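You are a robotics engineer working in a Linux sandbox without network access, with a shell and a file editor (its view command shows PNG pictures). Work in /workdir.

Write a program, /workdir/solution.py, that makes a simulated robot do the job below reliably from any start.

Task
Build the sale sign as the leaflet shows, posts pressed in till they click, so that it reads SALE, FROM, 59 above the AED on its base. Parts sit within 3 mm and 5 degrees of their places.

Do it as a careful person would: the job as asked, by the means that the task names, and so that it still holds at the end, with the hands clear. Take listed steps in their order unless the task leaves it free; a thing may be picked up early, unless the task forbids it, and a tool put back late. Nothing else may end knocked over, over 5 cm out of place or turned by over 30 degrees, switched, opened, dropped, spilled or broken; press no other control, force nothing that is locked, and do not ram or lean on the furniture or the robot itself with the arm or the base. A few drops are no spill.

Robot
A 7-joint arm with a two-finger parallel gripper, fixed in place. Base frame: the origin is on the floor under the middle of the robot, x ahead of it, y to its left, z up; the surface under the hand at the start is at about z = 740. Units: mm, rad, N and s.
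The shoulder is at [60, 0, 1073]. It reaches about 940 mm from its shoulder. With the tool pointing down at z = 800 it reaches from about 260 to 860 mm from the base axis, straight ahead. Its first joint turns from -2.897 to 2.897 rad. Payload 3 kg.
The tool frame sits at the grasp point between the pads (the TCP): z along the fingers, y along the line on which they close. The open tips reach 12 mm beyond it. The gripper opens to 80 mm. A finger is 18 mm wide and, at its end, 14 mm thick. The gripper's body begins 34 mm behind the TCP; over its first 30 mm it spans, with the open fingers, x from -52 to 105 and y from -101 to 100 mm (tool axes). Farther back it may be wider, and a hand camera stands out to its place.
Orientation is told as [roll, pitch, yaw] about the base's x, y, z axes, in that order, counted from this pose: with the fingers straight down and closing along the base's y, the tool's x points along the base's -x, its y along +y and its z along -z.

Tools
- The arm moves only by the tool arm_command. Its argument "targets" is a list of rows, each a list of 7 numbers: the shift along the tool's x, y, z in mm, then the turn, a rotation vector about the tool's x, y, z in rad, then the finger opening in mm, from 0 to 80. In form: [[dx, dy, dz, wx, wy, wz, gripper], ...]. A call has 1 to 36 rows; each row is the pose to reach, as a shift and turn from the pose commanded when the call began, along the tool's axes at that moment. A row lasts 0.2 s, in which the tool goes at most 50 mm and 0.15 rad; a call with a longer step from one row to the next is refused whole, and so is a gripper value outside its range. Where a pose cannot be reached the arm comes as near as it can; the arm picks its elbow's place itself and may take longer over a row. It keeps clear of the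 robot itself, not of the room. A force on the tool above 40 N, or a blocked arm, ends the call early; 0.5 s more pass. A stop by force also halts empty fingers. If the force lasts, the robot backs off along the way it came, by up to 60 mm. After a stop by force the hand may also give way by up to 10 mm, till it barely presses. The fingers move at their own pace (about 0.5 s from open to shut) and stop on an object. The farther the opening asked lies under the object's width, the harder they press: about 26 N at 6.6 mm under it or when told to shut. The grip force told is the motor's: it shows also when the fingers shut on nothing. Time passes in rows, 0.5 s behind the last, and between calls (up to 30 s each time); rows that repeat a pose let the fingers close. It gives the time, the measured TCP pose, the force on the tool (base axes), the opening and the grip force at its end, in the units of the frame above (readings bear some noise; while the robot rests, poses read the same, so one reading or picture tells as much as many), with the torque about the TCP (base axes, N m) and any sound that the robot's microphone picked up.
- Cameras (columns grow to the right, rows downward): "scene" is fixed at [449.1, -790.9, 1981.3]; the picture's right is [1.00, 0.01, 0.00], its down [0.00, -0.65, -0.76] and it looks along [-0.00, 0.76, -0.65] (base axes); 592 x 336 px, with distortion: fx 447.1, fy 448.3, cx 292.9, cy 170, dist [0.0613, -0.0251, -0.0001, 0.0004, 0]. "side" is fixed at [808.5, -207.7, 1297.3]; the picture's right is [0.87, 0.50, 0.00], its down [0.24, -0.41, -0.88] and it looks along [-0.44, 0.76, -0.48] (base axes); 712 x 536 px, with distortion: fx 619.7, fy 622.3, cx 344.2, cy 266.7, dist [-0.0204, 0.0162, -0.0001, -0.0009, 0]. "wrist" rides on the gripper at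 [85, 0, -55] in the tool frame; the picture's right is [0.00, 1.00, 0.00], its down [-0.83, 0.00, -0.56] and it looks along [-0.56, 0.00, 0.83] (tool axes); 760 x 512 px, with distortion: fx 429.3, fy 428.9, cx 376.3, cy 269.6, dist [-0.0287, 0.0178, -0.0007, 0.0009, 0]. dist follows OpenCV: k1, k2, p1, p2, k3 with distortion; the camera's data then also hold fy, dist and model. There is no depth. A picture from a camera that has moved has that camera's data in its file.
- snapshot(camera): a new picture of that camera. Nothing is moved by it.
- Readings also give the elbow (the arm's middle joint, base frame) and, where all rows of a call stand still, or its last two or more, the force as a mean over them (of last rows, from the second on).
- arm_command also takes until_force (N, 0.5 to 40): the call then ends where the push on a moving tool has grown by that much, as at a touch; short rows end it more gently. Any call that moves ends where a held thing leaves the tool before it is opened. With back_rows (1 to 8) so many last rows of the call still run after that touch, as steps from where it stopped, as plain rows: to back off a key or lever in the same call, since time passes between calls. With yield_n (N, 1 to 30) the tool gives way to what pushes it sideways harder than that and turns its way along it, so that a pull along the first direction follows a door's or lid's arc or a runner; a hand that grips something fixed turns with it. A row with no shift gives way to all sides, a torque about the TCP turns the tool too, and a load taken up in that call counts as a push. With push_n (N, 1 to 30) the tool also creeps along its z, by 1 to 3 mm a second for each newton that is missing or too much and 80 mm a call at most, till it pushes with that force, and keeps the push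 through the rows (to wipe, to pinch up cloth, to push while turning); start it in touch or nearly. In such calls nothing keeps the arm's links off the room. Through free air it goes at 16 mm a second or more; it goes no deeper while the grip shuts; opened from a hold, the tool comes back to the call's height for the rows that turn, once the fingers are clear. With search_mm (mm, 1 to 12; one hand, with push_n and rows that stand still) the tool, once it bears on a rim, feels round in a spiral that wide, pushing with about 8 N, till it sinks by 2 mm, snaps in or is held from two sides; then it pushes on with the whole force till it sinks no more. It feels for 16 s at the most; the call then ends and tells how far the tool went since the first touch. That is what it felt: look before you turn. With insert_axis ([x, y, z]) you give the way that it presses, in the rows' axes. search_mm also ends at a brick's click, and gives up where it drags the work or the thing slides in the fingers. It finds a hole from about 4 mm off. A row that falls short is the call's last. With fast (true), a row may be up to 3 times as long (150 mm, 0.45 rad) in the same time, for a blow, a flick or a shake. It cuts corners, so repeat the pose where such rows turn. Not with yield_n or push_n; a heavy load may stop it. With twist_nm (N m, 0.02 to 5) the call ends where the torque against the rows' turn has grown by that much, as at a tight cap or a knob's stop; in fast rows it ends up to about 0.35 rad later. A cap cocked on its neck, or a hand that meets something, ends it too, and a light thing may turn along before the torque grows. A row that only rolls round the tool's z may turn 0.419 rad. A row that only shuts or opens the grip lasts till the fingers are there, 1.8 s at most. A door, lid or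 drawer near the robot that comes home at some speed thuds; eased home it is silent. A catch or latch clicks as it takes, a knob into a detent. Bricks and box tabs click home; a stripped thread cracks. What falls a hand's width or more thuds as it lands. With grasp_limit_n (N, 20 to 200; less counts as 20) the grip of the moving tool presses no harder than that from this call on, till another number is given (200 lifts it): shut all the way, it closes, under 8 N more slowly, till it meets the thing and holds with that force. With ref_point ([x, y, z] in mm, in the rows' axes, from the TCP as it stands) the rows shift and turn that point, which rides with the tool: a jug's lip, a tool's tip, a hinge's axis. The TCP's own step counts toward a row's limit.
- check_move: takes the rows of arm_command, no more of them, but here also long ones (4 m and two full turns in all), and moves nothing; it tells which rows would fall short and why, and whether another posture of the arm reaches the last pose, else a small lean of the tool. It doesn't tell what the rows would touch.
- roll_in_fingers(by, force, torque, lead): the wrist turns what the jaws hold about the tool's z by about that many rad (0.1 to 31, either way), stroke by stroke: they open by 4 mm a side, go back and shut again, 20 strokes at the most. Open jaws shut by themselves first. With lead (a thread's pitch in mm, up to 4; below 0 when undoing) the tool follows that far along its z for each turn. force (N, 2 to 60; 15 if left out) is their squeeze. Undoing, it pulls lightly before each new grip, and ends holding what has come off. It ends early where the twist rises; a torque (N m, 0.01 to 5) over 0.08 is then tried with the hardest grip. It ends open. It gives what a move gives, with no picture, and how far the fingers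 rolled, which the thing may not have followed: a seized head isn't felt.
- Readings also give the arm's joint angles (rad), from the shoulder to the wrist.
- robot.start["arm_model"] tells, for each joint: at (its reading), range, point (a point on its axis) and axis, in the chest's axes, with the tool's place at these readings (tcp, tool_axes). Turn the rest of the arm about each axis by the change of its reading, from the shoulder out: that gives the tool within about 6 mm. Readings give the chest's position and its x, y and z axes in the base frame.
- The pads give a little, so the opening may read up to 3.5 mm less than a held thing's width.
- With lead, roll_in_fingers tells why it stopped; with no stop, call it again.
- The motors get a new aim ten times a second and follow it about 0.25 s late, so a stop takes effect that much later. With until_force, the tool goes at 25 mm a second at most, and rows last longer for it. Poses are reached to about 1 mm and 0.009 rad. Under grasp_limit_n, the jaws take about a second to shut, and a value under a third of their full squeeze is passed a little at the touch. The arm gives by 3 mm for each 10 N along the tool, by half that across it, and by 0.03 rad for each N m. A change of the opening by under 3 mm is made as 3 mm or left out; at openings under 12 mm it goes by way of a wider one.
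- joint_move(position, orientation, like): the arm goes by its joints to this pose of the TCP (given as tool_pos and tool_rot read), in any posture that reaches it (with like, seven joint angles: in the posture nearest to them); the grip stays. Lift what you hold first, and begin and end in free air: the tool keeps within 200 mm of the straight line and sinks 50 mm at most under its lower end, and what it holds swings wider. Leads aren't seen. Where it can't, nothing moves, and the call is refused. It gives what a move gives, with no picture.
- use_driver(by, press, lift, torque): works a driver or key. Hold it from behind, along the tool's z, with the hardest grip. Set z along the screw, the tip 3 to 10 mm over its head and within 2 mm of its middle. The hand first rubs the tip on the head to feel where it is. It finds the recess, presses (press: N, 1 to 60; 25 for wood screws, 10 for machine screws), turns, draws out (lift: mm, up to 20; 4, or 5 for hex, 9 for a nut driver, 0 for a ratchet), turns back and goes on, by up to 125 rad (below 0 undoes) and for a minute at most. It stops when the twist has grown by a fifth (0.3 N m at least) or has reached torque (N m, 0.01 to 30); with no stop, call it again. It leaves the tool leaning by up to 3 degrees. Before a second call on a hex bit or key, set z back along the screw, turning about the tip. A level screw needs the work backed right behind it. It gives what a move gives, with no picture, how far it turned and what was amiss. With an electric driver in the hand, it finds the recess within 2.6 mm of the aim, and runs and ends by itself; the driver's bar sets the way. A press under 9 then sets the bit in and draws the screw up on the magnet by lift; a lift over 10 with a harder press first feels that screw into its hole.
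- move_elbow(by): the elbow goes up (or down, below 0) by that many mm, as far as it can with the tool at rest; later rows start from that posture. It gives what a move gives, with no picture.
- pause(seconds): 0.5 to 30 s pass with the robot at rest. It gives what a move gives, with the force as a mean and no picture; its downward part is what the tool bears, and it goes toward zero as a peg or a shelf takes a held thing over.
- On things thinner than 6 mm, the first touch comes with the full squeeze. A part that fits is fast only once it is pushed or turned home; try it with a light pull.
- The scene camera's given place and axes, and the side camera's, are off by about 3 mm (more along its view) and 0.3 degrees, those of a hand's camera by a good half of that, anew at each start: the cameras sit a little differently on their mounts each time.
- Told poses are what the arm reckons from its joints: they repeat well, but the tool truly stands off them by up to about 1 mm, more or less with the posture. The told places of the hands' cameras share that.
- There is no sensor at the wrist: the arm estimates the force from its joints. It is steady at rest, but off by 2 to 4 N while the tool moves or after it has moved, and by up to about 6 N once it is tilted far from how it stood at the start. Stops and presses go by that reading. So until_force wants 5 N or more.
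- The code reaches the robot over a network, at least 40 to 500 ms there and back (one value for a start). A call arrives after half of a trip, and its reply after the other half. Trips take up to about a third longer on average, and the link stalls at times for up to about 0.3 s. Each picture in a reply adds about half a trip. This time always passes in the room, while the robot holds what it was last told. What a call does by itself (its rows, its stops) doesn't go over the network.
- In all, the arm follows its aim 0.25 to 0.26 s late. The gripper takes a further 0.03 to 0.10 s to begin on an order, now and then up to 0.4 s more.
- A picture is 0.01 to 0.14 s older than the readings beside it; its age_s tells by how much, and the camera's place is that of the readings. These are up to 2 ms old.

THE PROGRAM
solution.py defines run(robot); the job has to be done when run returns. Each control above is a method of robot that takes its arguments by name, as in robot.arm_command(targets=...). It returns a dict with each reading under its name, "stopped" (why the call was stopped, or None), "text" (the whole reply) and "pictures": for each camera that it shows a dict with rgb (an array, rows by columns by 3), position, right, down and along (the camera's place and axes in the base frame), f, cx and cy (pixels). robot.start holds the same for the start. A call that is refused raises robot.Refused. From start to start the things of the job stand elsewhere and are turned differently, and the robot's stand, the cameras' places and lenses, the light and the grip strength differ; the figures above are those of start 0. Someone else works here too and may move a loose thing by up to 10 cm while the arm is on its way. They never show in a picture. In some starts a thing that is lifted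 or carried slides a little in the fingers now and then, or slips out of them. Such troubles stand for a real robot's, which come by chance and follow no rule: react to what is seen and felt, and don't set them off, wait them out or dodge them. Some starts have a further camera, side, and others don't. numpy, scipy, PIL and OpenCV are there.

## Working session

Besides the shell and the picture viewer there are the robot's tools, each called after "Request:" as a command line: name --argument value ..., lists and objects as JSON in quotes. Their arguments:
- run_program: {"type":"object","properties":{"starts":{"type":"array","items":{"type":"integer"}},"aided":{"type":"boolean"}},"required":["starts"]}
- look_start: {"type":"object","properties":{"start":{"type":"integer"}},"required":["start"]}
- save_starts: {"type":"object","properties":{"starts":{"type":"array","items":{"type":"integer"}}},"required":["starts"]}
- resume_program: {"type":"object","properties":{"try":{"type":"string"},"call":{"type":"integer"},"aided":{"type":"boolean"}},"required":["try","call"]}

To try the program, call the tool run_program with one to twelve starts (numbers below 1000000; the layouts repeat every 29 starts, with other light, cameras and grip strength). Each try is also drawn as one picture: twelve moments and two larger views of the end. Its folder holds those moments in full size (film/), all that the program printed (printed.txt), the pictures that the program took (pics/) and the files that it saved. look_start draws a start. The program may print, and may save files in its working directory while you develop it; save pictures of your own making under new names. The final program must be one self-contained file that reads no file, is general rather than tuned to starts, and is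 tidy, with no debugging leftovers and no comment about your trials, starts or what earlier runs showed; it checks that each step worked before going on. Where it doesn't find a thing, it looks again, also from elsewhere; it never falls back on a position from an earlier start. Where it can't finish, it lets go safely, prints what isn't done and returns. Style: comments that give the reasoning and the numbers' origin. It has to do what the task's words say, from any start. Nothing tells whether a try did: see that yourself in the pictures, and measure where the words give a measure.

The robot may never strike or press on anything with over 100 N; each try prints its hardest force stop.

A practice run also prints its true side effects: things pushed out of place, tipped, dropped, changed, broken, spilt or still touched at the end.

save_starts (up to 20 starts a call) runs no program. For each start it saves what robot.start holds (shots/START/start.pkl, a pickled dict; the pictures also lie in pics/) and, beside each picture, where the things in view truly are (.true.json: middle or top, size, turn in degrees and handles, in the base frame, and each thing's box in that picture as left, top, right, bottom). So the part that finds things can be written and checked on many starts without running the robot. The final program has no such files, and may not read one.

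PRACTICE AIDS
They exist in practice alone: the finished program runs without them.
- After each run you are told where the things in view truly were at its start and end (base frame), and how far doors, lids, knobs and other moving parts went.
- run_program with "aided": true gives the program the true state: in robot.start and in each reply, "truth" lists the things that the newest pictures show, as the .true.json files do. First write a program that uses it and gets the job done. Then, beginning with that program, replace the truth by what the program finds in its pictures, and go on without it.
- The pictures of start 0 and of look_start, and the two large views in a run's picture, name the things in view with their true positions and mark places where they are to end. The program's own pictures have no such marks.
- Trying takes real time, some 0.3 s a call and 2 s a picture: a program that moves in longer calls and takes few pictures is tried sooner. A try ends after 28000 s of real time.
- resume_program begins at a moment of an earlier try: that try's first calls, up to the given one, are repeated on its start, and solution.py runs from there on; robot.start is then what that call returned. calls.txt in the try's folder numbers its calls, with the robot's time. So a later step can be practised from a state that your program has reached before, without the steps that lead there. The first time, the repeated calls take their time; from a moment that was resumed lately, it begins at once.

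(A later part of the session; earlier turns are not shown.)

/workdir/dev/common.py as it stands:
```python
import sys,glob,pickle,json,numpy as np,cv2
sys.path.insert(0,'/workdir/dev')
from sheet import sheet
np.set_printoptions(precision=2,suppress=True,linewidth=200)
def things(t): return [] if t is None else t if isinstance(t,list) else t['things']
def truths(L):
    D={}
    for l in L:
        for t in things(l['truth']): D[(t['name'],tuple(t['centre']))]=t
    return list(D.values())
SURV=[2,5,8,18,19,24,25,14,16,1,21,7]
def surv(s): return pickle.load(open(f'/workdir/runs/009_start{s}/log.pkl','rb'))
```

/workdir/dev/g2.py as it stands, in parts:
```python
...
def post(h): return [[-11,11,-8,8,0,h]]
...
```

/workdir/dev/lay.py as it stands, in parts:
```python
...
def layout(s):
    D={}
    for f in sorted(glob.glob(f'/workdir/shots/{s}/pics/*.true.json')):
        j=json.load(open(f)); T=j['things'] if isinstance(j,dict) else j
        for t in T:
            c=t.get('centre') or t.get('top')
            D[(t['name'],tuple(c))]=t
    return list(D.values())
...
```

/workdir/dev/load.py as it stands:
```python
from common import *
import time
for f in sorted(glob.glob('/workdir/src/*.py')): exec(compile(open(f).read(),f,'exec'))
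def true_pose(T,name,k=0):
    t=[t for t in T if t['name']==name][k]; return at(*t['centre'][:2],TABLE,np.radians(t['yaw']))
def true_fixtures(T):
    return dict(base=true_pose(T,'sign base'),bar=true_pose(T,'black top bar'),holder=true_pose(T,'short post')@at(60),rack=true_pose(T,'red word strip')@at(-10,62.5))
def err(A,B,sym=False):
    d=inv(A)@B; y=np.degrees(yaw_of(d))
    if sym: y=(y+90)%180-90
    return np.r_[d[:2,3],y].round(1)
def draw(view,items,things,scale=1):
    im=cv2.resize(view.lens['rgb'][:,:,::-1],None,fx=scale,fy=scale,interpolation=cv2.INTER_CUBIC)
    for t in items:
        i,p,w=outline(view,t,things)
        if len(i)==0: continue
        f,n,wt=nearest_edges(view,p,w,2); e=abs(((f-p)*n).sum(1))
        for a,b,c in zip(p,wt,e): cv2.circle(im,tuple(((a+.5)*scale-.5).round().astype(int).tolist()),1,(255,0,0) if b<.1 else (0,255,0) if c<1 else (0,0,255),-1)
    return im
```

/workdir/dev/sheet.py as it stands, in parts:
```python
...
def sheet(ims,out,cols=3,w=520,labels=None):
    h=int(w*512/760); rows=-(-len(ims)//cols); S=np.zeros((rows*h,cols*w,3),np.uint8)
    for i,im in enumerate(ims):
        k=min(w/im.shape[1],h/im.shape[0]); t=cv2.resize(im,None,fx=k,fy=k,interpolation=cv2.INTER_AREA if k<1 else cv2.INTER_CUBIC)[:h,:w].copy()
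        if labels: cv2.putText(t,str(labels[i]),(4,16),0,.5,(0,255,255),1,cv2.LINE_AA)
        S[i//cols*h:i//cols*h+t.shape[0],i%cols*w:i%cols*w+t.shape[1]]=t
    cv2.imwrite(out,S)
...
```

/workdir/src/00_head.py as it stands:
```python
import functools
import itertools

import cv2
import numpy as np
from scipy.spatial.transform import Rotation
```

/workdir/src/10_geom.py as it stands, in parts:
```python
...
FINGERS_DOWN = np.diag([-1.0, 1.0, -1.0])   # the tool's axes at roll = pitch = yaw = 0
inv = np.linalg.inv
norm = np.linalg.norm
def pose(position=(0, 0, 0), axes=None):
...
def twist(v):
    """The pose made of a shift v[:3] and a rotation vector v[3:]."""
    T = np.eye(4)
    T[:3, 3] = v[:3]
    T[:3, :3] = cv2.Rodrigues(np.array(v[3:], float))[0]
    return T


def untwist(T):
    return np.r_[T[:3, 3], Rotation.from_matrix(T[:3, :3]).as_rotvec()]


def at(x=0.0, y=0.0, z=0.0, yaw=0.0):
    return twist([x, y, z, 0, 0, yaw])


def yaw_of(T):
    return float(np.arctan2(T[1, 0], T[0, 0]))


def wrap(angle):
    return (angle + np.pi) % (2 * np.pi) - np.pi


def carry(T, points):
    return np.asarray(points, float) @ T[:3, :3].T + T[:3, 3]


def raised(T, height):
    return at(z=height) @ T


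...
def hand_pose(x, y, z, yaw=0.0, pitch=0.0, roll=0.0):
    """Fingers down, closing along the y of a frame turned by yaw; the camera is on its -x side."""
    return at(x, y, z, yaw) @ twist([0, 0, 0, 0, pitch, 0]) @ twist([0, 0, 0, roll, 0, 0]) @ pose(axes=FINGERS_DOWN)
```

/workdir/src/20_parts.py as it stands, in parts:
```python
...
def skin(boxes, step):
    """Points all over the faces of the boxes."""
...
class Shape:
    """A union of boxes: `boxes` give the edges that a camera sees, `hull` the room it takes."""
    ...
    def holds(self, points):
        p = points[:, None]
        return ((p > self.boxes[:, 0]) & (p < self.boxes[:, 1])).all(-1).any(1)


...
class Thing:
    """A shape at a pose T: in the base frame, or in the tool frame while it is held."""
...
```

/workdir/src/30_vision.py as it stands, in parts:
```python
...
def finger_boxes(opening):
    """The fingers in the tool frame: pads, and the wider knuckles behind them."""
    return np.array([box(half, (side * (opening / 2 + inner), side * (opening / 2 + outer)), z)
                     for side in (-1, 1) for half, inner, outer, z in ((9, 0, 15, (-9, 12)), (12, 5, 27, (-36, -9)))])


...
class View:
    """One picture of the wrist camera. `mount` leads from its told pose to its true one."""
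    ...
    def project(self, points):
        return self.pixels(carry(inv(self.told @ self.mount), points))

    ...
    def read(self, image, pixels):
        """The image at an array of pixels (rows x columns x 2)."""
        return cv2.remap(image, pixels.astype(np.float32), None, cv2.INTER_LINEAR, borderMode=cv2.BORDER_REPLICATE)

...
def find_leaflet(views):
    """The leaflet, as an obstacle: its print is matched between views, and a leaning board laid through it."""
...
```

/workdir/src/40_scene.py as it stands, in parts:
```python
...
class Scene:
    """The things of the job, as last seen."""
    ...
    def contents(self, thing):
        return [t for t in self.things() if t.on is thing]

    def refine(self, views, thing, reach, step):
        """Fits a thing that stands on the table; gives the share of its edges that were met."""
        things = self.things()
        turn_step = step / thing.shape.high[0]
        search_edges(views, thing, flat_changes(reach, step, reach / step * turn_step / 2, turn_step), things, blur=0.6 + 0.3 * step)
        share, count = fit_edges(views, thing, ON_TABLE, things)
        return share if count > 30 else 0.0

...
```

View /workdir/v/sheet.png

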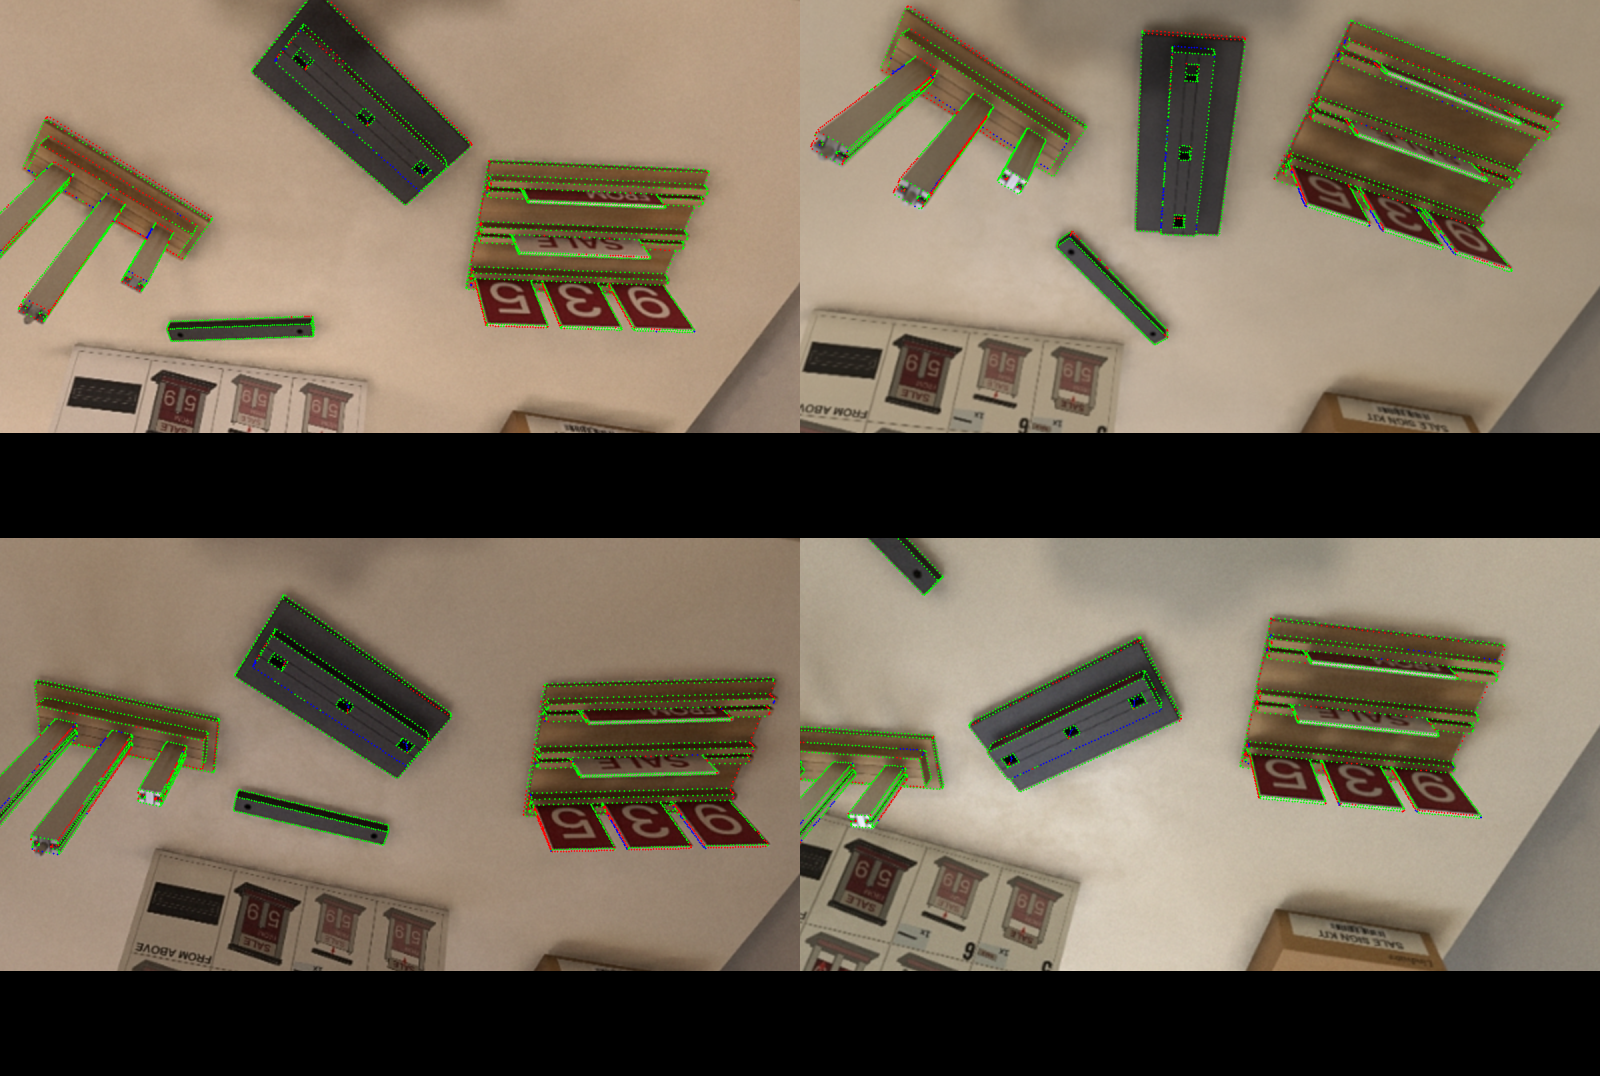

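```bash
cd /workdir; cat > src/50_plan.py <<'E'
# ----------------------------------------------------------------------------
# Where the arm can go
# ----------------------------------------------------------------------------

# The hand in the tool frame, from its description and from pictures of it.
HAND = skin([box(21, 103, (-34, -66)), box(29, 103, (-66, -105)),       # body
             box((-53, -28), 35, (-40, -80)),                           # the box on its back
             box((72, 110), 15, (-46, -84)), box((28, 85), 8, (-66, -100))], 8)     # camera and stalk
TABLE_TOP = Thing("table", Shape([box(1, 1, 1)]), at(z=TABLE))
TABLE_TOP.shape.hull = np.array([box(2000, 2000, (-300, 0))])
FAR = 50.0      # more room than this makes no difference


def distance(points, things):
    """From each point to the nearest of the things; below 0 inside one."""
    flat = points.reshape(-1, 3)
    nearest = np.full(len(flat), 2 * FAR + 20)
    for thing in things:
        p = carry(inv(thing.T), flat)
        hull = thing.shape.hull
        near = np.nonzero(((p > hull[:, 0].min(0) - nearest.max()) & (p < hull[:, 1].max(0) + nearest.max())).all(1))[0]
        for low, high in hull:
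            beyond = np.maximum(low - p[near], p[near] - high)
            nearest[near] = np.minimum(nearest[near], norm(np.maximum(beyond, 0), axis=1) + np.minimum(beyond.max(1), 0))
    return nearest.reshape(points.shape[:-1])


def room(poses, points, things):
    """For each pose, the least distance of points that ride with it from the things."""
    poses = np.array(poses)
    return distance(points @ poses[:, :3, :3].transpose(0, 2, 1) + poses[:, None, :3, 3], things).min(1)


def hand_room(poses, opening, things):
    """Room left once the hand is given 4 mm and the fingers, which have to come close, 1 mm."""
    things = things + [TABLE_TOP]
    return np.minimum(room(poses, HAND, things) - 4, room(poses, skin(finger_boxes(opening), 6), things) - 1)


def line(A, B, step=20.0):
    """Poses from A to B, both included."""
    change = untwist(inv(A) @ B)
    count = int(max(norm(change[:3]), norm(change[3:]) * 150) / step) + 2
    return [A @ twist(change * share) for share in np.linspace(0, 1, count)]


class Kinematics:
    """The arm as robot.start["arm_model"] describes it, for many postures at once."""

    def __init__(self, start):
        model = start["arm_model"]
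        chest = pose(start["chest position"], np.array(start["chest axes"]).T)
        self.zero = np.array(model["at"])
        self.low, self.high = np.array(model["range"]).T + [[0.05], [-0.05]]
        self.low[3] = 0.72          # the elbow is straight at 0.47; stopping here costs 6 mm of reach
        self.point = carry(chest, model["point"])
        self.axis = np.array(model["axis"]) @ chest[:3, :3].T
        self.axis /= norm(self.axis, axis=1, keepdims=True)
        self.cross = np.cross(np.eye(3)[None], self.axis[:, None])
        self.tool = chest @ pose(model["tcp"], np.array(model["tool_axes"]).T)
        self.shoulder = self.point[1]
        # Balls (link, middle, radius) round elbow, forearm and wrist. The forearm bulges to one side.
        elbow, wrist, tcp = self.point[3], self.point[4], self.tool[:3, 3]
        hinge, forearm, side, back = self.axis[3], self.axis[4], self.axis[5], -self.tool[:3, 2]
        head = tcp + back * ((wrist - tcp) @ back)
        balls = ([(3, elbow + hinge * s, 62) for s in (-55, 0, 55)]
                 + [(4, wrist - forearm * s, 60) for s in (220, 270, 320)]
                 + [(4, wrist - forearm * s + side * out, r) for s, out, r in ((180, 45, 50), (140, 70, 40), (100, 80, 38), (55, 85, 42))]
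                 + [(4, wrist + side * s, 52) for s in (-20, 30, 80)]
                 + [(5, (wrist + head) / 2, 52)] + [(5, head + back * s, 50) for s in (-25, 10, 45)]
                 + [(6, tcp + back * s, 48) for s in (125, 150)])
        self.ball_link, self.ball_middle, self.ball_radius = (np.array(column) for column in zip(*balls))

    def links(self, q):
        """How each link has moved since the start: (postures, 7, 4, 4)."""
        turn = (np.atleast_2d(q) - self.zero)[..., None, None]
        R = np.eye(3) + np.sin(turn) * self.cross + (1 - np.cos(turn)) * (self.cross @ self.cross)
        T = np.zeros(R.shape[:2] + (4, 4))
        T[..., :3, :3], T[..., 3, 3] = R, 1
        T[..., :3, 3] = self.point - (R @ self.point[..., None])[..., 0]
        for j in range(1, 7):
            T[:, j] = T[:, j - 1] @ T[:, j]
        return T

    def forward(self, q):
        return self.links(q)[:, 6] @ self.tool

    def balls(self, q):
        L = self.links(q)[:, self.ball_link]
        return (L[..., :3, :3] @ self.ball_middle[..., None])[..., 0] + L[..., :3, 3]

    def room(self, q, things):
        """Room left once the arm is given 10 mm."""
        return (distance(self.balls(q), things + [TABLE_TOP]) - self.ball_radius).min(1) - 10

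    def solve(self, goal, seeds):
        """The least change of each seed that reaches the goal, and which of them do."""
        q = np.clip(np.atleast_2d(seeds), self.low, self.high)
        for _ in range(25):
            L = self.links(q)
            T = L[:, 6] @ self.tool
            turn = Rotation.from_matrix(goal[:3, :3] @ T[:, :3, :3].transpose(0, 2, 1)).as_rotvec()
            miss = np.c_[(goal[:3, 3] - T[:, :3, 3]) / 300, turn]       # 300 mm weigh as 1 rad
            good = norm(miss, axis=1) < 1e-3
            if good.all():
                break
            axis = (L[..., :3, :3] @ self.axis[..., None])[..., 0]
            point = (L[..., :3, :3] @ self.point[..., None])[..., 0] + L[..., :3, 3]
            J = np.concatenate([np.cross(axis, T[:, None, :3, 3] - point) / 300, axis], 2)
            for _ in range(2):      # the second time without the joints that push on their limits
                step = (J @ np.linalg.solve(J.transpose(0, 2, 1) @ J + 3e-4 * np.eye(6), miss[..., None]))[..., 0]
                J = J * ~(((q <= self.low) & (step < 0)) | ((q >= self.high) & (step > 0)))[..., None]
            q = np.clip(q + step * np.minimum(1, 0.4 / (abs(step).max(1, keepdims=True) + 1e-9)), self.low, self.high)
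        return q, good

    def within_reach(self, T):
        """A quick test: shoulder to wrist is 713 mm at most, and the wrist lies 207 behind and 88 beside the TCP."""
        p = carry(inv(T), self.shoulder)
        return np.hypot(np.hypot(p[0], p[1]) - 88, p[2] + 207) < 713

    def seeds(self, T):
        """Postures with the elbow above, swung more or less to either side."""
        x, y = T[:2, 3] - self.shoulder[:2]
        bearing, stretch = np.arctan2(y, x), np.clip(np.hypot(x, y) / 800, 0.5, 1)
        roll = bearing - yaw_of(T @ pose(axes=FINGERS_DOWN))
        seeds = []
        for swing in (0, -0.4, 0.4, -0.8, 0.8, -1.3, 1.3):
            last = wrap(roll + swing * 0.3 + 0.785) - 0.785
            seeds.append([bearing - swing * 0.6, 2 * stretch - 1.1, swing, 3.9 - 2.9 * stretch, -swing * 0.5, 1.0, last])
        return np.array(seeds)

    def follow(self, poses, things, seeds=None):
        """The best postures along these poses, with their cost; None if out of reach or in collision."""
        if not all(self.within_reach(T) for T in poses):
            return None
        q = self.seeds(poses[0]) if seeds is None else np.atleast_2d(seeds)
        path = np.zeros((len(q), 0, 7))
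        for T in poses:
            q, good = self.solve(T, q)
            q, path = q[good], np.concatenate([path, q[:, None]], 1)[good]
            if not len(q):
                return None
        free = self.room(path.reshape(-1, 7), things).reshape(len(q), -1).min(1)
        slack = np.minimum(path - self.low, self.high - path).min((1, 2))
        cost = abs(q[:, 2]) + 0.06 * np.maximum(30 - free, 0) + 6 * np.maximum(0.2 - slack, 0) + 1e3 * (free < 0)
        return (cost.min(), path[cost.argmin()]) if cost.min() < 1e3 else None

    def route(self, q_from, q_to, opening, things, load):
        """A free way between two postures: straight up, over by the joints, straight down.

        Gives the postures of the joint moves; the first lies above q_from and the last above q_to.
        `load` are the points, in the tool frame, of what the hand holds.
        """
        def spare(q):
            poses = self.forward(q)
            free = np.minimum(hand_room(poses, opening, things), self.room(q, things))
            return free if load is None else np.minimum(free, room(poses, load, things + [TABLE_TOP]) - 4)

        def rungs(q):
            T, found = self.forward(q)[0], [q]
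            for height in range(25, 330, 25):
                q, good = self.solve(raised(T, height), q)
                if not good[0]:
                    break
                found.append(q[0])
            free = spare(np.array(found))
            blocked = np.cumsum(free < min(free[0], 0) - 2) > 0
            return [q for q, f, b in zip(found, free, blocked) if f > 10 and not b]

        def free_between(a, b):
            q = np.linspace(a, b, int(abs(b - a) @ (40, 40, 25, 25, 15, 15, 8)) + 2)
            return all(spare(q[k::4]).min() > 10 for k in (2, 0, 1, 3) if k < len(q))

        ups, downs = rungs(np.array(q_from)), rungs(np.array(q_to))
        for i, j in sorted(itertools.product(range(0, len(ups)), range(0, len(downs))), key=sum):
            if (i % 2 == 0 or i == len(ups) - 1) and (j % 2 == 0 or j == len(downs) - 1) and free_between(ups[i], downs[j]):
                return [ups[i], downs[j]]
        # Far out the arm cannot go high, so draw in towards the robot on the way.
        for up, down in zip(ups[-1:] + ups[:1], downs[-1:] + downs[:1]) if ups and downs else ():
            for lean, bend in ((-0.1, 1.5), (-0.3, 1.7), (-0.6, 2.0), (0.1, 1.9)):
                a, b = ([q[0] + 0.7 * q[2], lean, 0, bend, 0, np.pi - bend + lean, q[6]] for q in (up, down))
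                for way in ([up, (np.array(a) + b) / 2, down], [up, a, down], [up, b, down], [up, a, b, down]):
                    way = np.array(way)
                    if all(free_between(p, q) for p, q in zip(way, way[1:])):
                        return list(way)
        return None


E
cat > dev/t_balls.py <<'E'
from load import *
L=pickle.load(open('/workdir/runs/007_start0/log.pkl','rb')); L6=pickle.load(open('/workdir/runs/006_start0/log.pkl','rb'))
K=Kinematics(pickle.load(open('/workdir/shots/0/start.pkl','rb'))); ims=[]
for l in [L[34],L[14],L[35],L[0]]:
    v=View(l['pic'],80,np.eye(4)); k=2 if l['cam']=='side' else 3; im=cv2.resize(l['pic']['rgb'][:,:,::-1],None,fx=k,fy=k,interpolation=cv2.INTER_CUBIC)
    B=K.balls(l['q'])[0]; d=carry(inv(v.told),B)[:,2]
    for p,r in zip(v.project(B),K.ball_radius*l['pic']['f']/d): cv2.circle(im,tuple((p*k).astype(int).tolist()),int(r*k),(0,0,255),1,cv2.LINE_AA)
    for p in v.project(carry(K.forward(l['q'])[0],HAND[::3])): cv2.circle(im,tuple((p*k).astype(int).tolist()),1,(0,255,0),-1)
    ims.append(im[:640,:1100] if k==2 else im[:640,50:1150])
sheet(ims,'/workdir/v/sheet.png',2,800)
E
python dev/t_balls.py
```

```text
(no output)
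```

View /workdir/v/sheet.png

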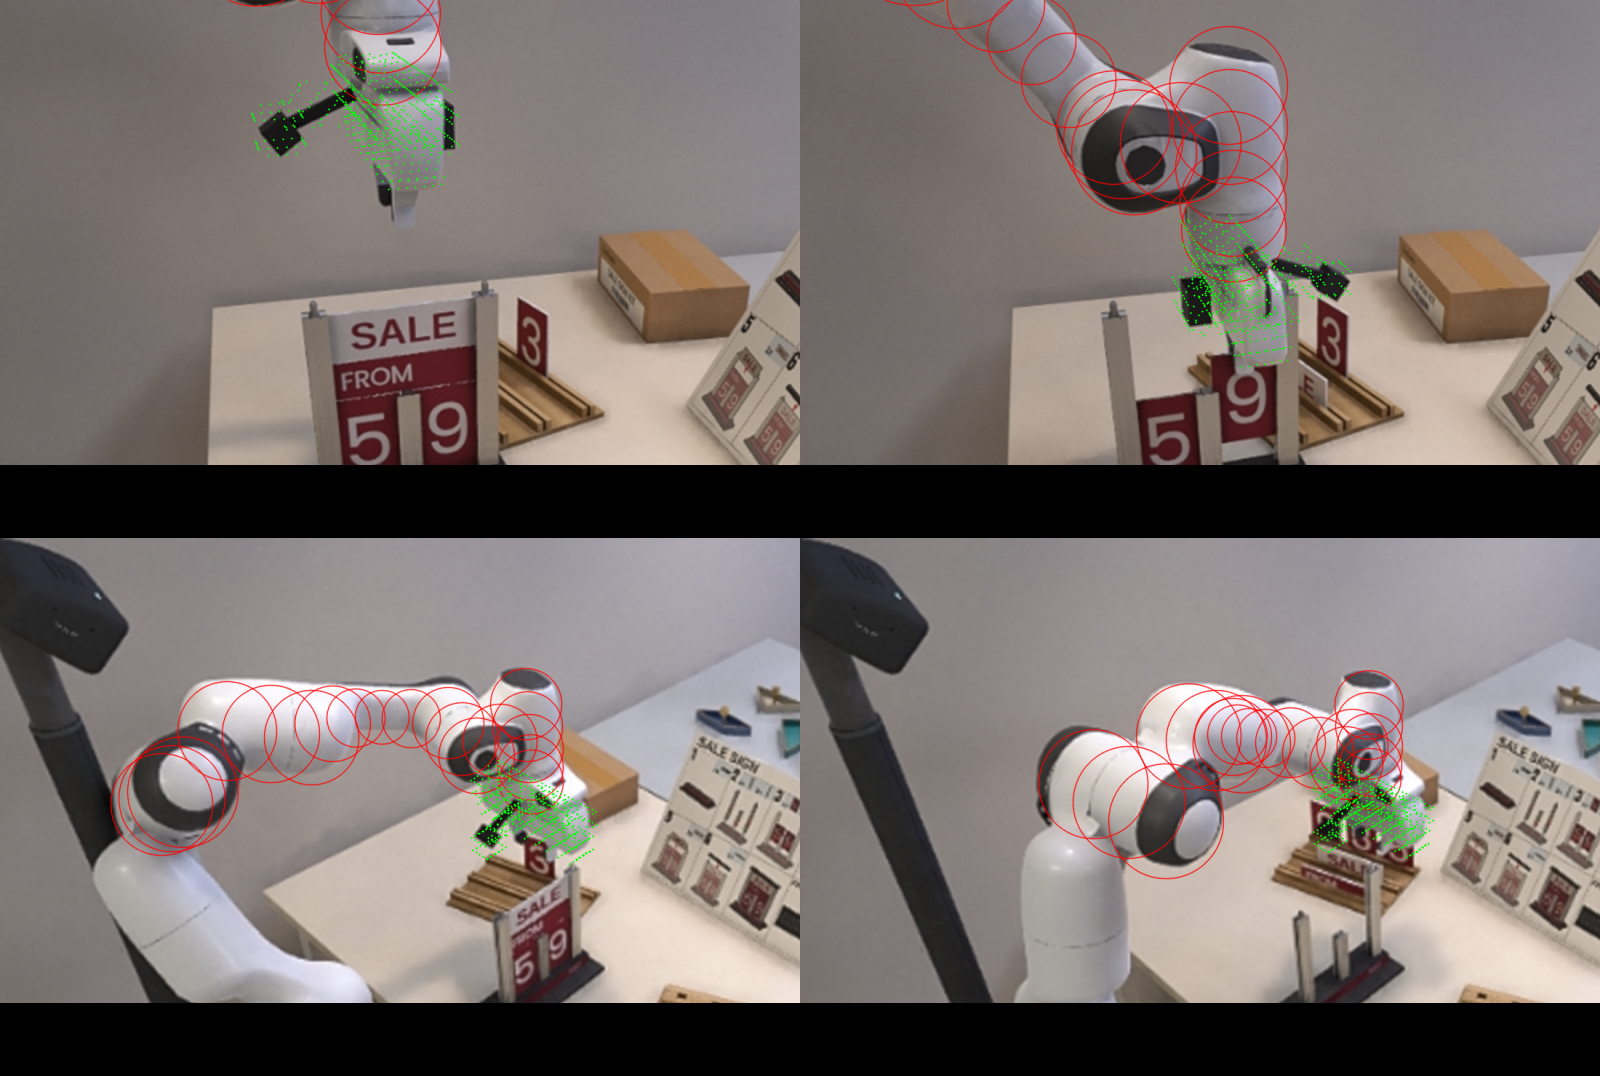

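```bash
cd /workdir; cat > dev/t_balls.py <<'E'
from load import *
L=pickle.load(open('/workdir/runs/007_start0/log.pkl','rb'))
K=Kinematics(pickle.load(open('/workdir/shots/0/start.pkl','rb'))); ims=[]
B=at(336.8,421.3,740,.8388); posts=[Thing('p',LONG_POST,B@at(x,0,34)) for x in(-82,82)]
q=L[31]['q']
for z in list(range(1050,800,-25))+[790]:
    q,ok=K.solve(hand_pose(408,265,z,-.2),q)
print(q,(distance(K.balls(q),posts)-K.ball_radius).round())
Lk=K.links(q)[0,4]; W=carry(Lk,K.point[4]); print(W,Lk[:3,:3]@K.axis[5],Lk[:3,:3]@K.axis[4],posts[0].T[:3,3])
for s in (0,3,9,13,33,36):
    st=pickle.load(open(f'/workdir/shots/{s}/start.pkl','rb')); K=Kinematics(st); pic=st['pictures']['scene' if s<5 else 'side']
    v=View(pic,80,np.eye(4)); k=3; im=cv2.resize(pic['rgb'][:,:,::-1],None,fx=k,fy=k,interpolation=cv2.INTER_CUBIC)
    Bl=K.balls(K.zero)[0]; d=carry(inv(v.told),Bl)[:,2]
    for i,(p,r) in enumerate(zip(v.project(Bl),K.ball_radius*pic['f']/d)):
        if 6<=i<=12: cv2.circle(im,tuple((p*k).astype(int).tolist()),int(r*k),(0,0,255) if i<10 else (255,0,0) if i<12 else (0,200,0),2,cv2.LINE_AA)
    c=(v.project(K.point[4])*k).astype(int); ims.append(im[max(c[1]-330,0):c[1]+300,max(c[0]-600,0):c[0]+330])
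sheet(ims,'/workdir/v/sheet.png',3,520)
E
python dev/t_balls.py
```

```text
[[-1.22 -0.77  2.05  2.47  1.26  0.7   0.  ]] [[58. 58. 58. 60. 60. 60. 70. 80. 57. 21. 45. 13.  0. 64. 70. 70. 70. 72. 72.]]
[321.7  282.16 996.98] [0.19 0.98 0.  ] [ 0.63 -0.13 -0.76] [281.99 360.3  774.  ]
```

View /workdir/v/sheet.png

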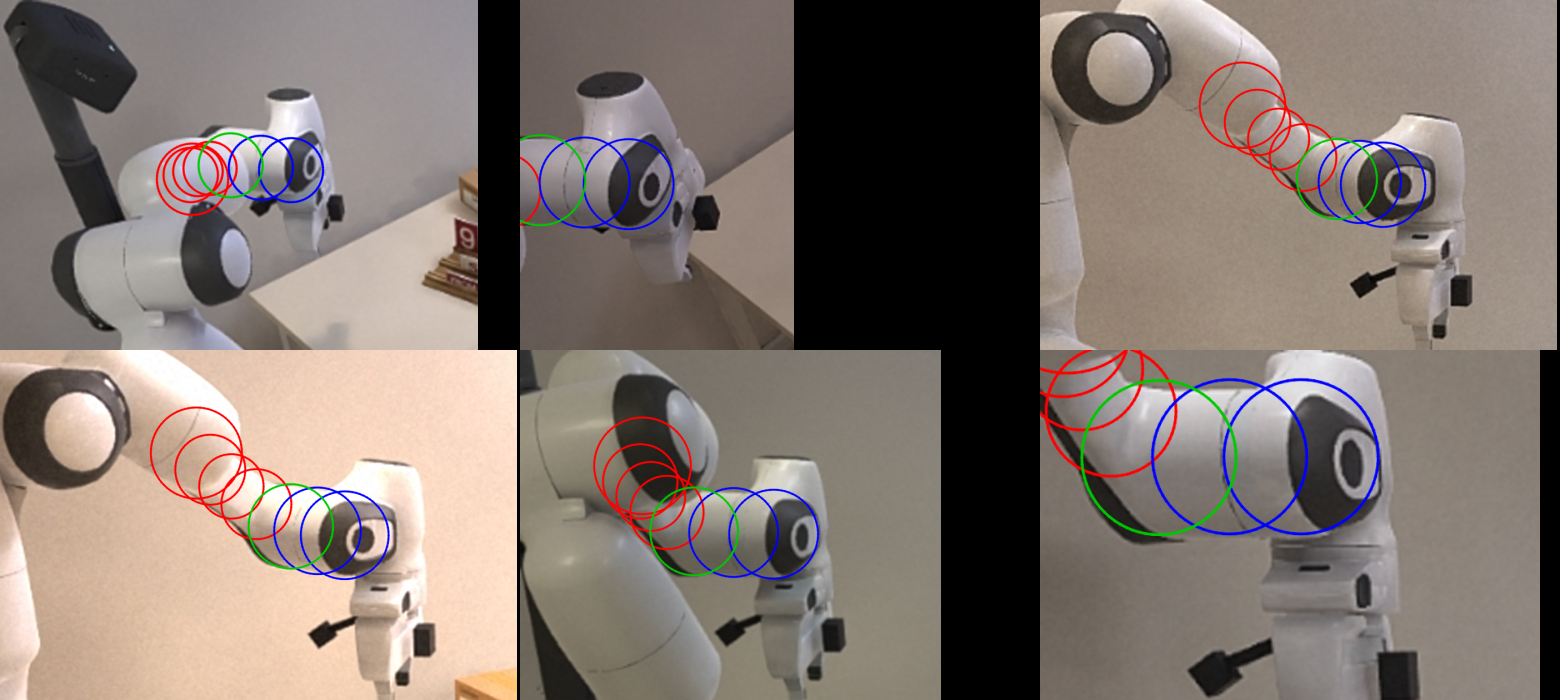

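```bash
cd /workdir; python - <<'E'
s=open('src/50_plan.py').read()
s=s.replace("+ [(4, wrist + side * s, 52) for s in (-20, 30, 80)]","+ [(4, wrist + side * s, 52) for s in (-20, 15, 50, 85)]")
s=s.replace("box(29, 103, (-66, -105)),       # body","box(29, 103, (-66, -105)), box(38, 95, (-105, -150)),   # body")
open('src/50_plan.py','w').write(s)
s=open('src/40_scene.py').read()
s=s.replace('''    def refine(self''','''    @contextlib.contextmanager
    def supposing(self):
        """Things may be moved about in thought; afterwards all are back."""
        kept = [(thing, thing.on, thing.local, thing.held) for thing in self.things()]
        try:
            yield
        finally:
            for thing, *state in kept:
                thing.on, thing.local, thing.held = state

    def refine(self''',1)
open('src/40_scene.py','w').write(s)
s=open('src/00_head.py').read()
open('src/00_head.py','w').write(s.replace('import functools','import contextlib\nimport functools'))
E
cat > src/60_steps.py <<'E'
# ----------------------------------------------------------------------------
# How each part may be taken and put in
# ----------------------------------------------------------------------------

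@dataclasses.dataclass
class Step:
    """One part and its place. Poses of the place are in the frame of the base."""
    part: Thing
    places: list        # the poses that would do
    grips: list         # (cost, tool pose in the part's frame)
    opening: float      # of the fingers, to come and to go
    entry: float        # how far above its place the part begins to go in
    slide: float = 0.0  # how much of that way it may slide by itself


@dataclasses.dataclass
class Stroke:
    """A straight way down: where it begins and ends, and the posture at its beginning."""
    cost: float
    top: np.ndarray
    end: np.ndarray
    posture: np.ndarray


TILTS = (0, -0.15, 0.15, -0.3, 0.3)     # in the plane of the pads: gains reach or room


def grips_at(height, offsets, tilts=TILTS):
    """Grips from above, either way round. An offset is towards the camera, which then sees that end."""
    return sorted(((abs(tilt) * 8 + cost, at(yaw=flip) @ hand_pose(-offset, 0, height, pitch=tilt))
                   for offset, cost in offsets for tilt in tilts for flip in (0, np.pi)), key=lambda grip: grip[0])


def post_step(post, sockets):
    # 13 mm below the top, the pads lie fully on the post and the pin stays 8 mm off the hand's body.
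    return Step(post, [at(x, 0, BASE_TOP, yaw) for x in sockets for yaw in (0, np.pi)],
                grips_at(post.shape.boxes[0, 1, 2] - 13, [(0, 0)]), opening=36, entry=TENON)


def card_step(card, x, z):
    # The hand cannot follow a card all the way down between the posts. It is let go
    # once both its edges run at least 16 mm deep in their grooves.
    number = card.shape is NUMBER
    offsets = [(0, 0), (4, 0.05), (-4, 0.05), (15, 0.5)] if number else [(15, 0), (0, 0.1), (36, 0.2), (57, 0.6), (-57, 2.5)]
    return Step(card, [at(x, 0, BASE_TOP + z)], grips_at(card.shape.high[2] - 7, offsets), opening=22,
                entry=LONG - z, slide=(SHORT if number else LONG - z) - 16)


def bar_step(bar):
    # The tips stay 3 mm above the table.
    return Step(bar, [at(0, 0, BASE_TOP + LONG, yaw) for yaw in (0, np.pi)],
                grips_at(15, [(28, 0), (50, 0.6), (70, 1.2), (-40, 2.5)]), opening=44, entry=PIN)


class Planner:
    def __init__(self, kinematics, scene):
        self.kinematics, self.scene = kinematics, scene

    def stroke(self, top, end, opening, things):
        if not (self.kinematics.within_reach(top) and self.kinematics.within_reach(end)):
            return None
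        poses = line(top, end, 25)
        free = hand_room(poses, opening, things).min()
        found = free >= 0 and self.kinematics.follow(poses, things)
        return Stroke(found[0] + 0.1 * max(5 - free, 0), top, end, found[1][0]) if found else None

    def descent(self, thing, grip, opening):
        """Down to a grip, from where the tips are 15 mm above all that stands beside it."""
        end = thing.T @ grip
        neighbours = self.scene.contents(thing.on or thing) + [thing]
        height = max(carry(t.T, t.shape.skin)[:, 2].max() for t in neighbours) + 27
        return self.stroke(raised(end, max(height - end[2, 3], 40)), end, opening, self.scene.things())

    def insertion(self, step, place, grip):
        """From 15 mm above the entry down to where the part is let go."""
        home, things = self.scene.base.T @ place @ grip, self.scene.things(but=[step.part])
        top = raised(home, step.entry + 15)
        if not self.kinematics.within_reach(top):
            return None
        slides = np.arange(0, step.slide + 1, 4.0)[::-1]
        free = np.minimum.accumulate(hand_room([raised(home, s) for s in slides], step.opening, things))
        if free[0] < 0:
            return None
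        slide = slides[free >= min(free[0], 2)].min()
        stroke = self.stroke(top, raised(home, slide), step.opening, things)
        if stroke:
            stroke.cost += slide / 60
        return stroke

    def transfer(self, step, thorough=True):
        """The best way to do a step: (grip, descent, place, insertion), or None."""
        best, found = np.inf, None
        for cost, grip in step.grips:
            if cost > best - 0.3 or (found and not thorough):
                break
            descent = self.descent(step.part, grip, step.opening)
            for place in step.places if descent else ():
                insertion = self.insertion(step, place, grip)
                if insertion and cost + descent.cost + insertion.cost < best:
                    best, found = cost + descent.cost + insertion.cost, (grip, descent, place, insertion)
        return found

    def possible(self, steps):
        """Whether these steps could be done in turn."""
        if not steps:
            return True
        step, base = steps[0], self.scene.base
        taken = [t.local[:3, 3] for t in self.scene.contents(base)]
        for spot in {tuple(p[:3, 3]) for p in step.places if all(norm(p[:3, 3] - t) > 10 for t in taken)}:
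            places = [p for p in step.places if tuple(p[:3, 3]) == spot]
            if self.transfer(dataclasses.replace(step, places=places), thorough=False):
                with self.scene.supposing():
                    step.part.on, step.part.local = base, places[0]
                    if self.possible(steps[1:]):
                        return True
        return False
E
sed -i 's/^import functools/import dataclasses\nimport functools/' src/00_head.py
cat > dev/world.py <<'E'
from load import *
from lay import layout
import os
if os.path.exists('/workdir/dev/leaflets.pkl'): LEAF=pickle.load(open('/workdir/dev/leaflets.pkl','rb'))
else:
    LEAF={}
    for s in SURV+[0,13]:
        L=surv(s) if s in SURV else pickle.load(open(f'/workdir/runs/008_start{s}/log.pkl','rb'))
        lf=find_leaflet([View(l['pic'],80,np.eye(4)) for l in L if l['cam']=='wrist']); LEAF[s]=(lf.shape.boxes,lf.T)
    pickle.dump(LEAF,open('/workdir/dev/leaflets.pkl','wb'))
def world(s):
    S=Scene(); F=true_fixtures(layout(s))
    for n,T in F.items(): getattr(S,n).T=T
    if s in LEAF: S.leaflet=Thing('leaflet',Shape(LEAF[s][0],step=50),LEAF[s][1])
    st=pickle.load(open(f'/workdir/shots/{s}/start.pkl','rb')); K=Kinematics(st)
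    steps=[post_step(S.posts[0],(-82,82)),post_step(S.posts[1],(0,)),post_step(S.posts[2],(-82,82)),card_step(S.numbers[2],-41,0),card_step(S.numbers[0],41,0),card_step(S.strips[0],0,100),card_step(S.strips[1],0,140),bar_step(S.bar)]
    return S,K,Planner(K,S),steps
E
cat > dev/t_plan.py <<'E'
from world import *
for s in range(29):
    S,K,P,steps=world(s); t0=time.time(); out=[]
    posts=P.possible(steps[:3])
    for st,x in zip(steps[:3],(-82,0,82)): st.part.on,st.part.local=S.base,at(x,0,34)
    for st in steps[3:]:
        f=P.transfer(st)
        if f: g=f[0]; out.append(f"[{g[0,3]:3.0f} t{np.arcsin(abs(g[0,2])):.2f} c{f[1].cost:.1f}/{f[3].cost:.1f}]")
        else: out.append('[--- pick %d place %d ---]'%(sum(bool(P.descent(st.part,g,st.opening)) for c,g in st.grips),sum(bool(P.insertion(st,st.places[0],g)) for c,g in st.grips)))
        st.part.on,st.part.local=S.base,st.places[0]
    print(f'{s:2d}',int(posts),*out,'%.0fs'%(time.time()-t0),flush=True)
E
export OMP_NUM_THREADS=1; timeout 570 python dev/t_plan.py
```

```text
 0 1 [--- pick 0 place 21 ---] [--- pick 0 place 21 ---] [ 15 t0.00 c0.0/0.8] [ 57 t0.00 c0.0/0.0] [-28 t0.00 c0.4/0.0] 6s
 1 1 [  4 t0.30 c1.6/1.5] [  4 t0.00 c0.3/1.2] [ 15 t0.00 c0.0/0.8] [ 57 t0.00 c0.0/0.0] [ 28 t0.00 c0.8/0.0] 2s
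 2 1 [  4 t0.00 c0.1/1.4] [--- pick 0 place 21 ---] [ 15 t0.00 c0.0/0.8] [ 57 t0.00 c0.3/0.0] [--- pick 0 place 40 ---] 5s
 3 1 [  4 t0.15 c0.7/1.0] [--- pick 0 place 16 ---] [ 15 t0.00 c0.0/0.8] [ 57 t0.00 c0.0/0.1] [-28 t0.00 c0.3/0.0] 3s
 4 1 [ -4 t0.00 c0.0/1.2] [  4 t0.00 c0.0/1.2] [ 15 t0.00 c0.0/0.8] [ 57 t0.00 c0.0/0.0] [ 28 t0.00 c0.3/0.0] 2s
 5 1 [  0 t0.00 c0.0/1.4] [  4 t0.00 c0.0/1.2] [ 15 t0.00 c0.0/0.8] [ 57 t0.00 c0.0/0.0] [-70 t0.15 c2.0/0.0] 2s
 6 1 [  0 t0.00 c0.0/1.4] [  4 t0.00 c0.0/1.2] [ 15 t0.00 c0.0/0.8] [ 57 t0.00 c0.0/0.0] [-28 t0.00 c0.3/0.0] 2s
 7 1 [ -4 t0.00 c0.0/1.2] [  4 t0.00 c0.0/1.2] [-15 t0.00 c0.0/0.8] [ 57 t0.00 c0.0/0.0] [ 28 t0.00 c0.3/0.0] 2s
 8 1 [ -4 t0.00 c0.2/1.2] [--- pick 0 place 21 ---] [-15 t0.00 c0.5/0.8] [ 57 t0.00 c0.0/1.4] [ 50 t0.15 c2.1/0.0] 5s
 9 1 [--- pick 0 place 21 ---] [--- pick 0 place 21 ---] [ 15 t0.00 c0.0/0.8] [ 57 t0.00 c0.0/0.0] [-28 t0.00 c0.8/0.0] 6s
10 1 [  0 t0.00 c0.0/1.4] [  4 t0.00 c1.1/1.2] [ 15 t0.00 c0.0/0.8] [ 57 t0.00 c0.0/0.0] [-28 t0.00 c0.3/0.0] 2s
11 1 [ -4 t0.00 c0.3/1.2] [  4 t0.00 c0.0/1.9] [ 15 t0.00 c0.0/1.5] [ 57 t0.00 c0.0/0.7] [ 28 t0.00 c0.3/0.0] 4s
12 1 [  0 t0.00 c0.0/1.4] [ -4 t0.30 c0.6/1.5] [ 15 t0.00 c0.0/0.8] [ 57 t0.00 c0.0/0.0] [-28 t0.00 c0.3/0.0] 2s
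13 1 [  0 t0.00 c0.0/1.4] [--- pick 0 place 21 ---] [ 15 t0.00 c0.0/0.8] [ 57 t0.00 c0.0/0.0] [--- pick 0 place 40 ---] 5s
14 1 [ -4 t0.00 c0.7/1.2] [  0 t0.15 c0.1/1.3] [ 15 t0.00 c0.0/0.8] [ 57 t0.00 c0.0/0.0] [-70 t0.15 c1.9/0.0] 3s
15 1 [  0 t0.00 c0.0/1.4] [  4 t0.00 c0.0/1.2] [ 15 t0.00 c0.0/0.8] [ 57 t0.00 c0.0/0.0] [-28 t0.00 c0.3/0.0] 2s
16 1 [  0 t0.00 c0.0/1.4] [--- pick 0 place 19 ---] [ 15 t0.00 c0.0/0.8] [ 57 t0.00 c0.0/0.0] [ 28 t0.00 c0.3/0.0] 4s
17 1 [ -4 t0.00 c0.0/1.2] [ -4 t0.30 c1.6/2.4] [-15 t0.00 c0.3/0.8] [ 57 t0.00 c0.0/1.0] [-28 t0.00 c0.3/0.0] 2s
18 1 [  0 t0.00 c0.0/1.4] [  4 t0.00 c0.0/1.2] [ 15 t0.00 c0.0/0.8] [ 57 t0.00 c0.0/0.0] [ 28 t0.00 c0.3/0.0] 2s
19 1 [--- pick 40 place 0 ---] [--- pick 0 place 2 ---] [ 15 t0.00 c0.0/1.2] [ 57 t0.00 c0.0/0.2] [-28 t0.00 c0.3/0.2] 2s
20 1 [  0 t0.00 c0.0/1.4] [  4 t0.00 c0.2/1.2] [ 15 t0.00 c0.0/0.8] [ 57 t0.00 c0.0/0.0] [ 28 t0.00 c0.3/0.0] 2s
21 1 [  4 t0.00 c0.1/1.4] [--- pick 0 place 21 ---] [ 15 t0.00 c0.0/0.8] [ 57 t0.00 c0.0/0.0] [-28 t0.00 c0.3/0.0] 4s
22 1 [ -4 t0.00 c0.0/1.2] [  4 t0.00 c0.0/1.2] [ 15 t0.00 c0.0/0.8] [ 57 t0.00 c0.0/0.0] [ 28 t0.00 c0.3/0.0] 2s
23 1 [ -4 t0.00 c1.7/1.2] [  4 t0.00 c0.0/1.2] [ 15 t0.00 c0.0/0.8] [ 57 t0.00 c0.0/0.0] [-28 t0.00 c0.3/0.0] 3s
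24 1 [ -4 t0.00 c1.1/1.2] [--- pick 1 place 21 ---] [ 15 t0.00 c0.0/1.2] [ 57 t0.00 c0.0/0.7] [--- pick 0 place 40 ---] 5s
25 1 [  0 t0.00 c0.0/1.4] [  4 t0.00 c0.0/1.2] [ 15 t0.00 c0.0/0.8] [ 57 t0.00 c0.0/0.0] [-28 t0.00 c0.3/0.0] 2s
26 1 [  0 t0.00 c0.0/1.4] [  4 t0.00 c0.0/1.2] [ 15 t0.00 c0.0/0.8] [ 57 t0.00 c0.0/0.0] [ 28 t0.00 c0.3/0.0] 2s
27 1 [  0 t0.00 c0.0/1.4] [--- pick 0 place 21 ---] [ 15 t0.00 c0.0/0.8] [ 57 t0.00 c0.0/0.0] [ 28 t0.00 c0.3/0.0] 4s
28 1 [ -4 t0.00 c0.0/1.2] [  4 t0.00 c0.0/1.2] [ 15 t0.00 c0.0/0.8] [ 57 t0.00 c0.0/0.0] [ 28 t0.00 c0.3/0.0] 2s
```

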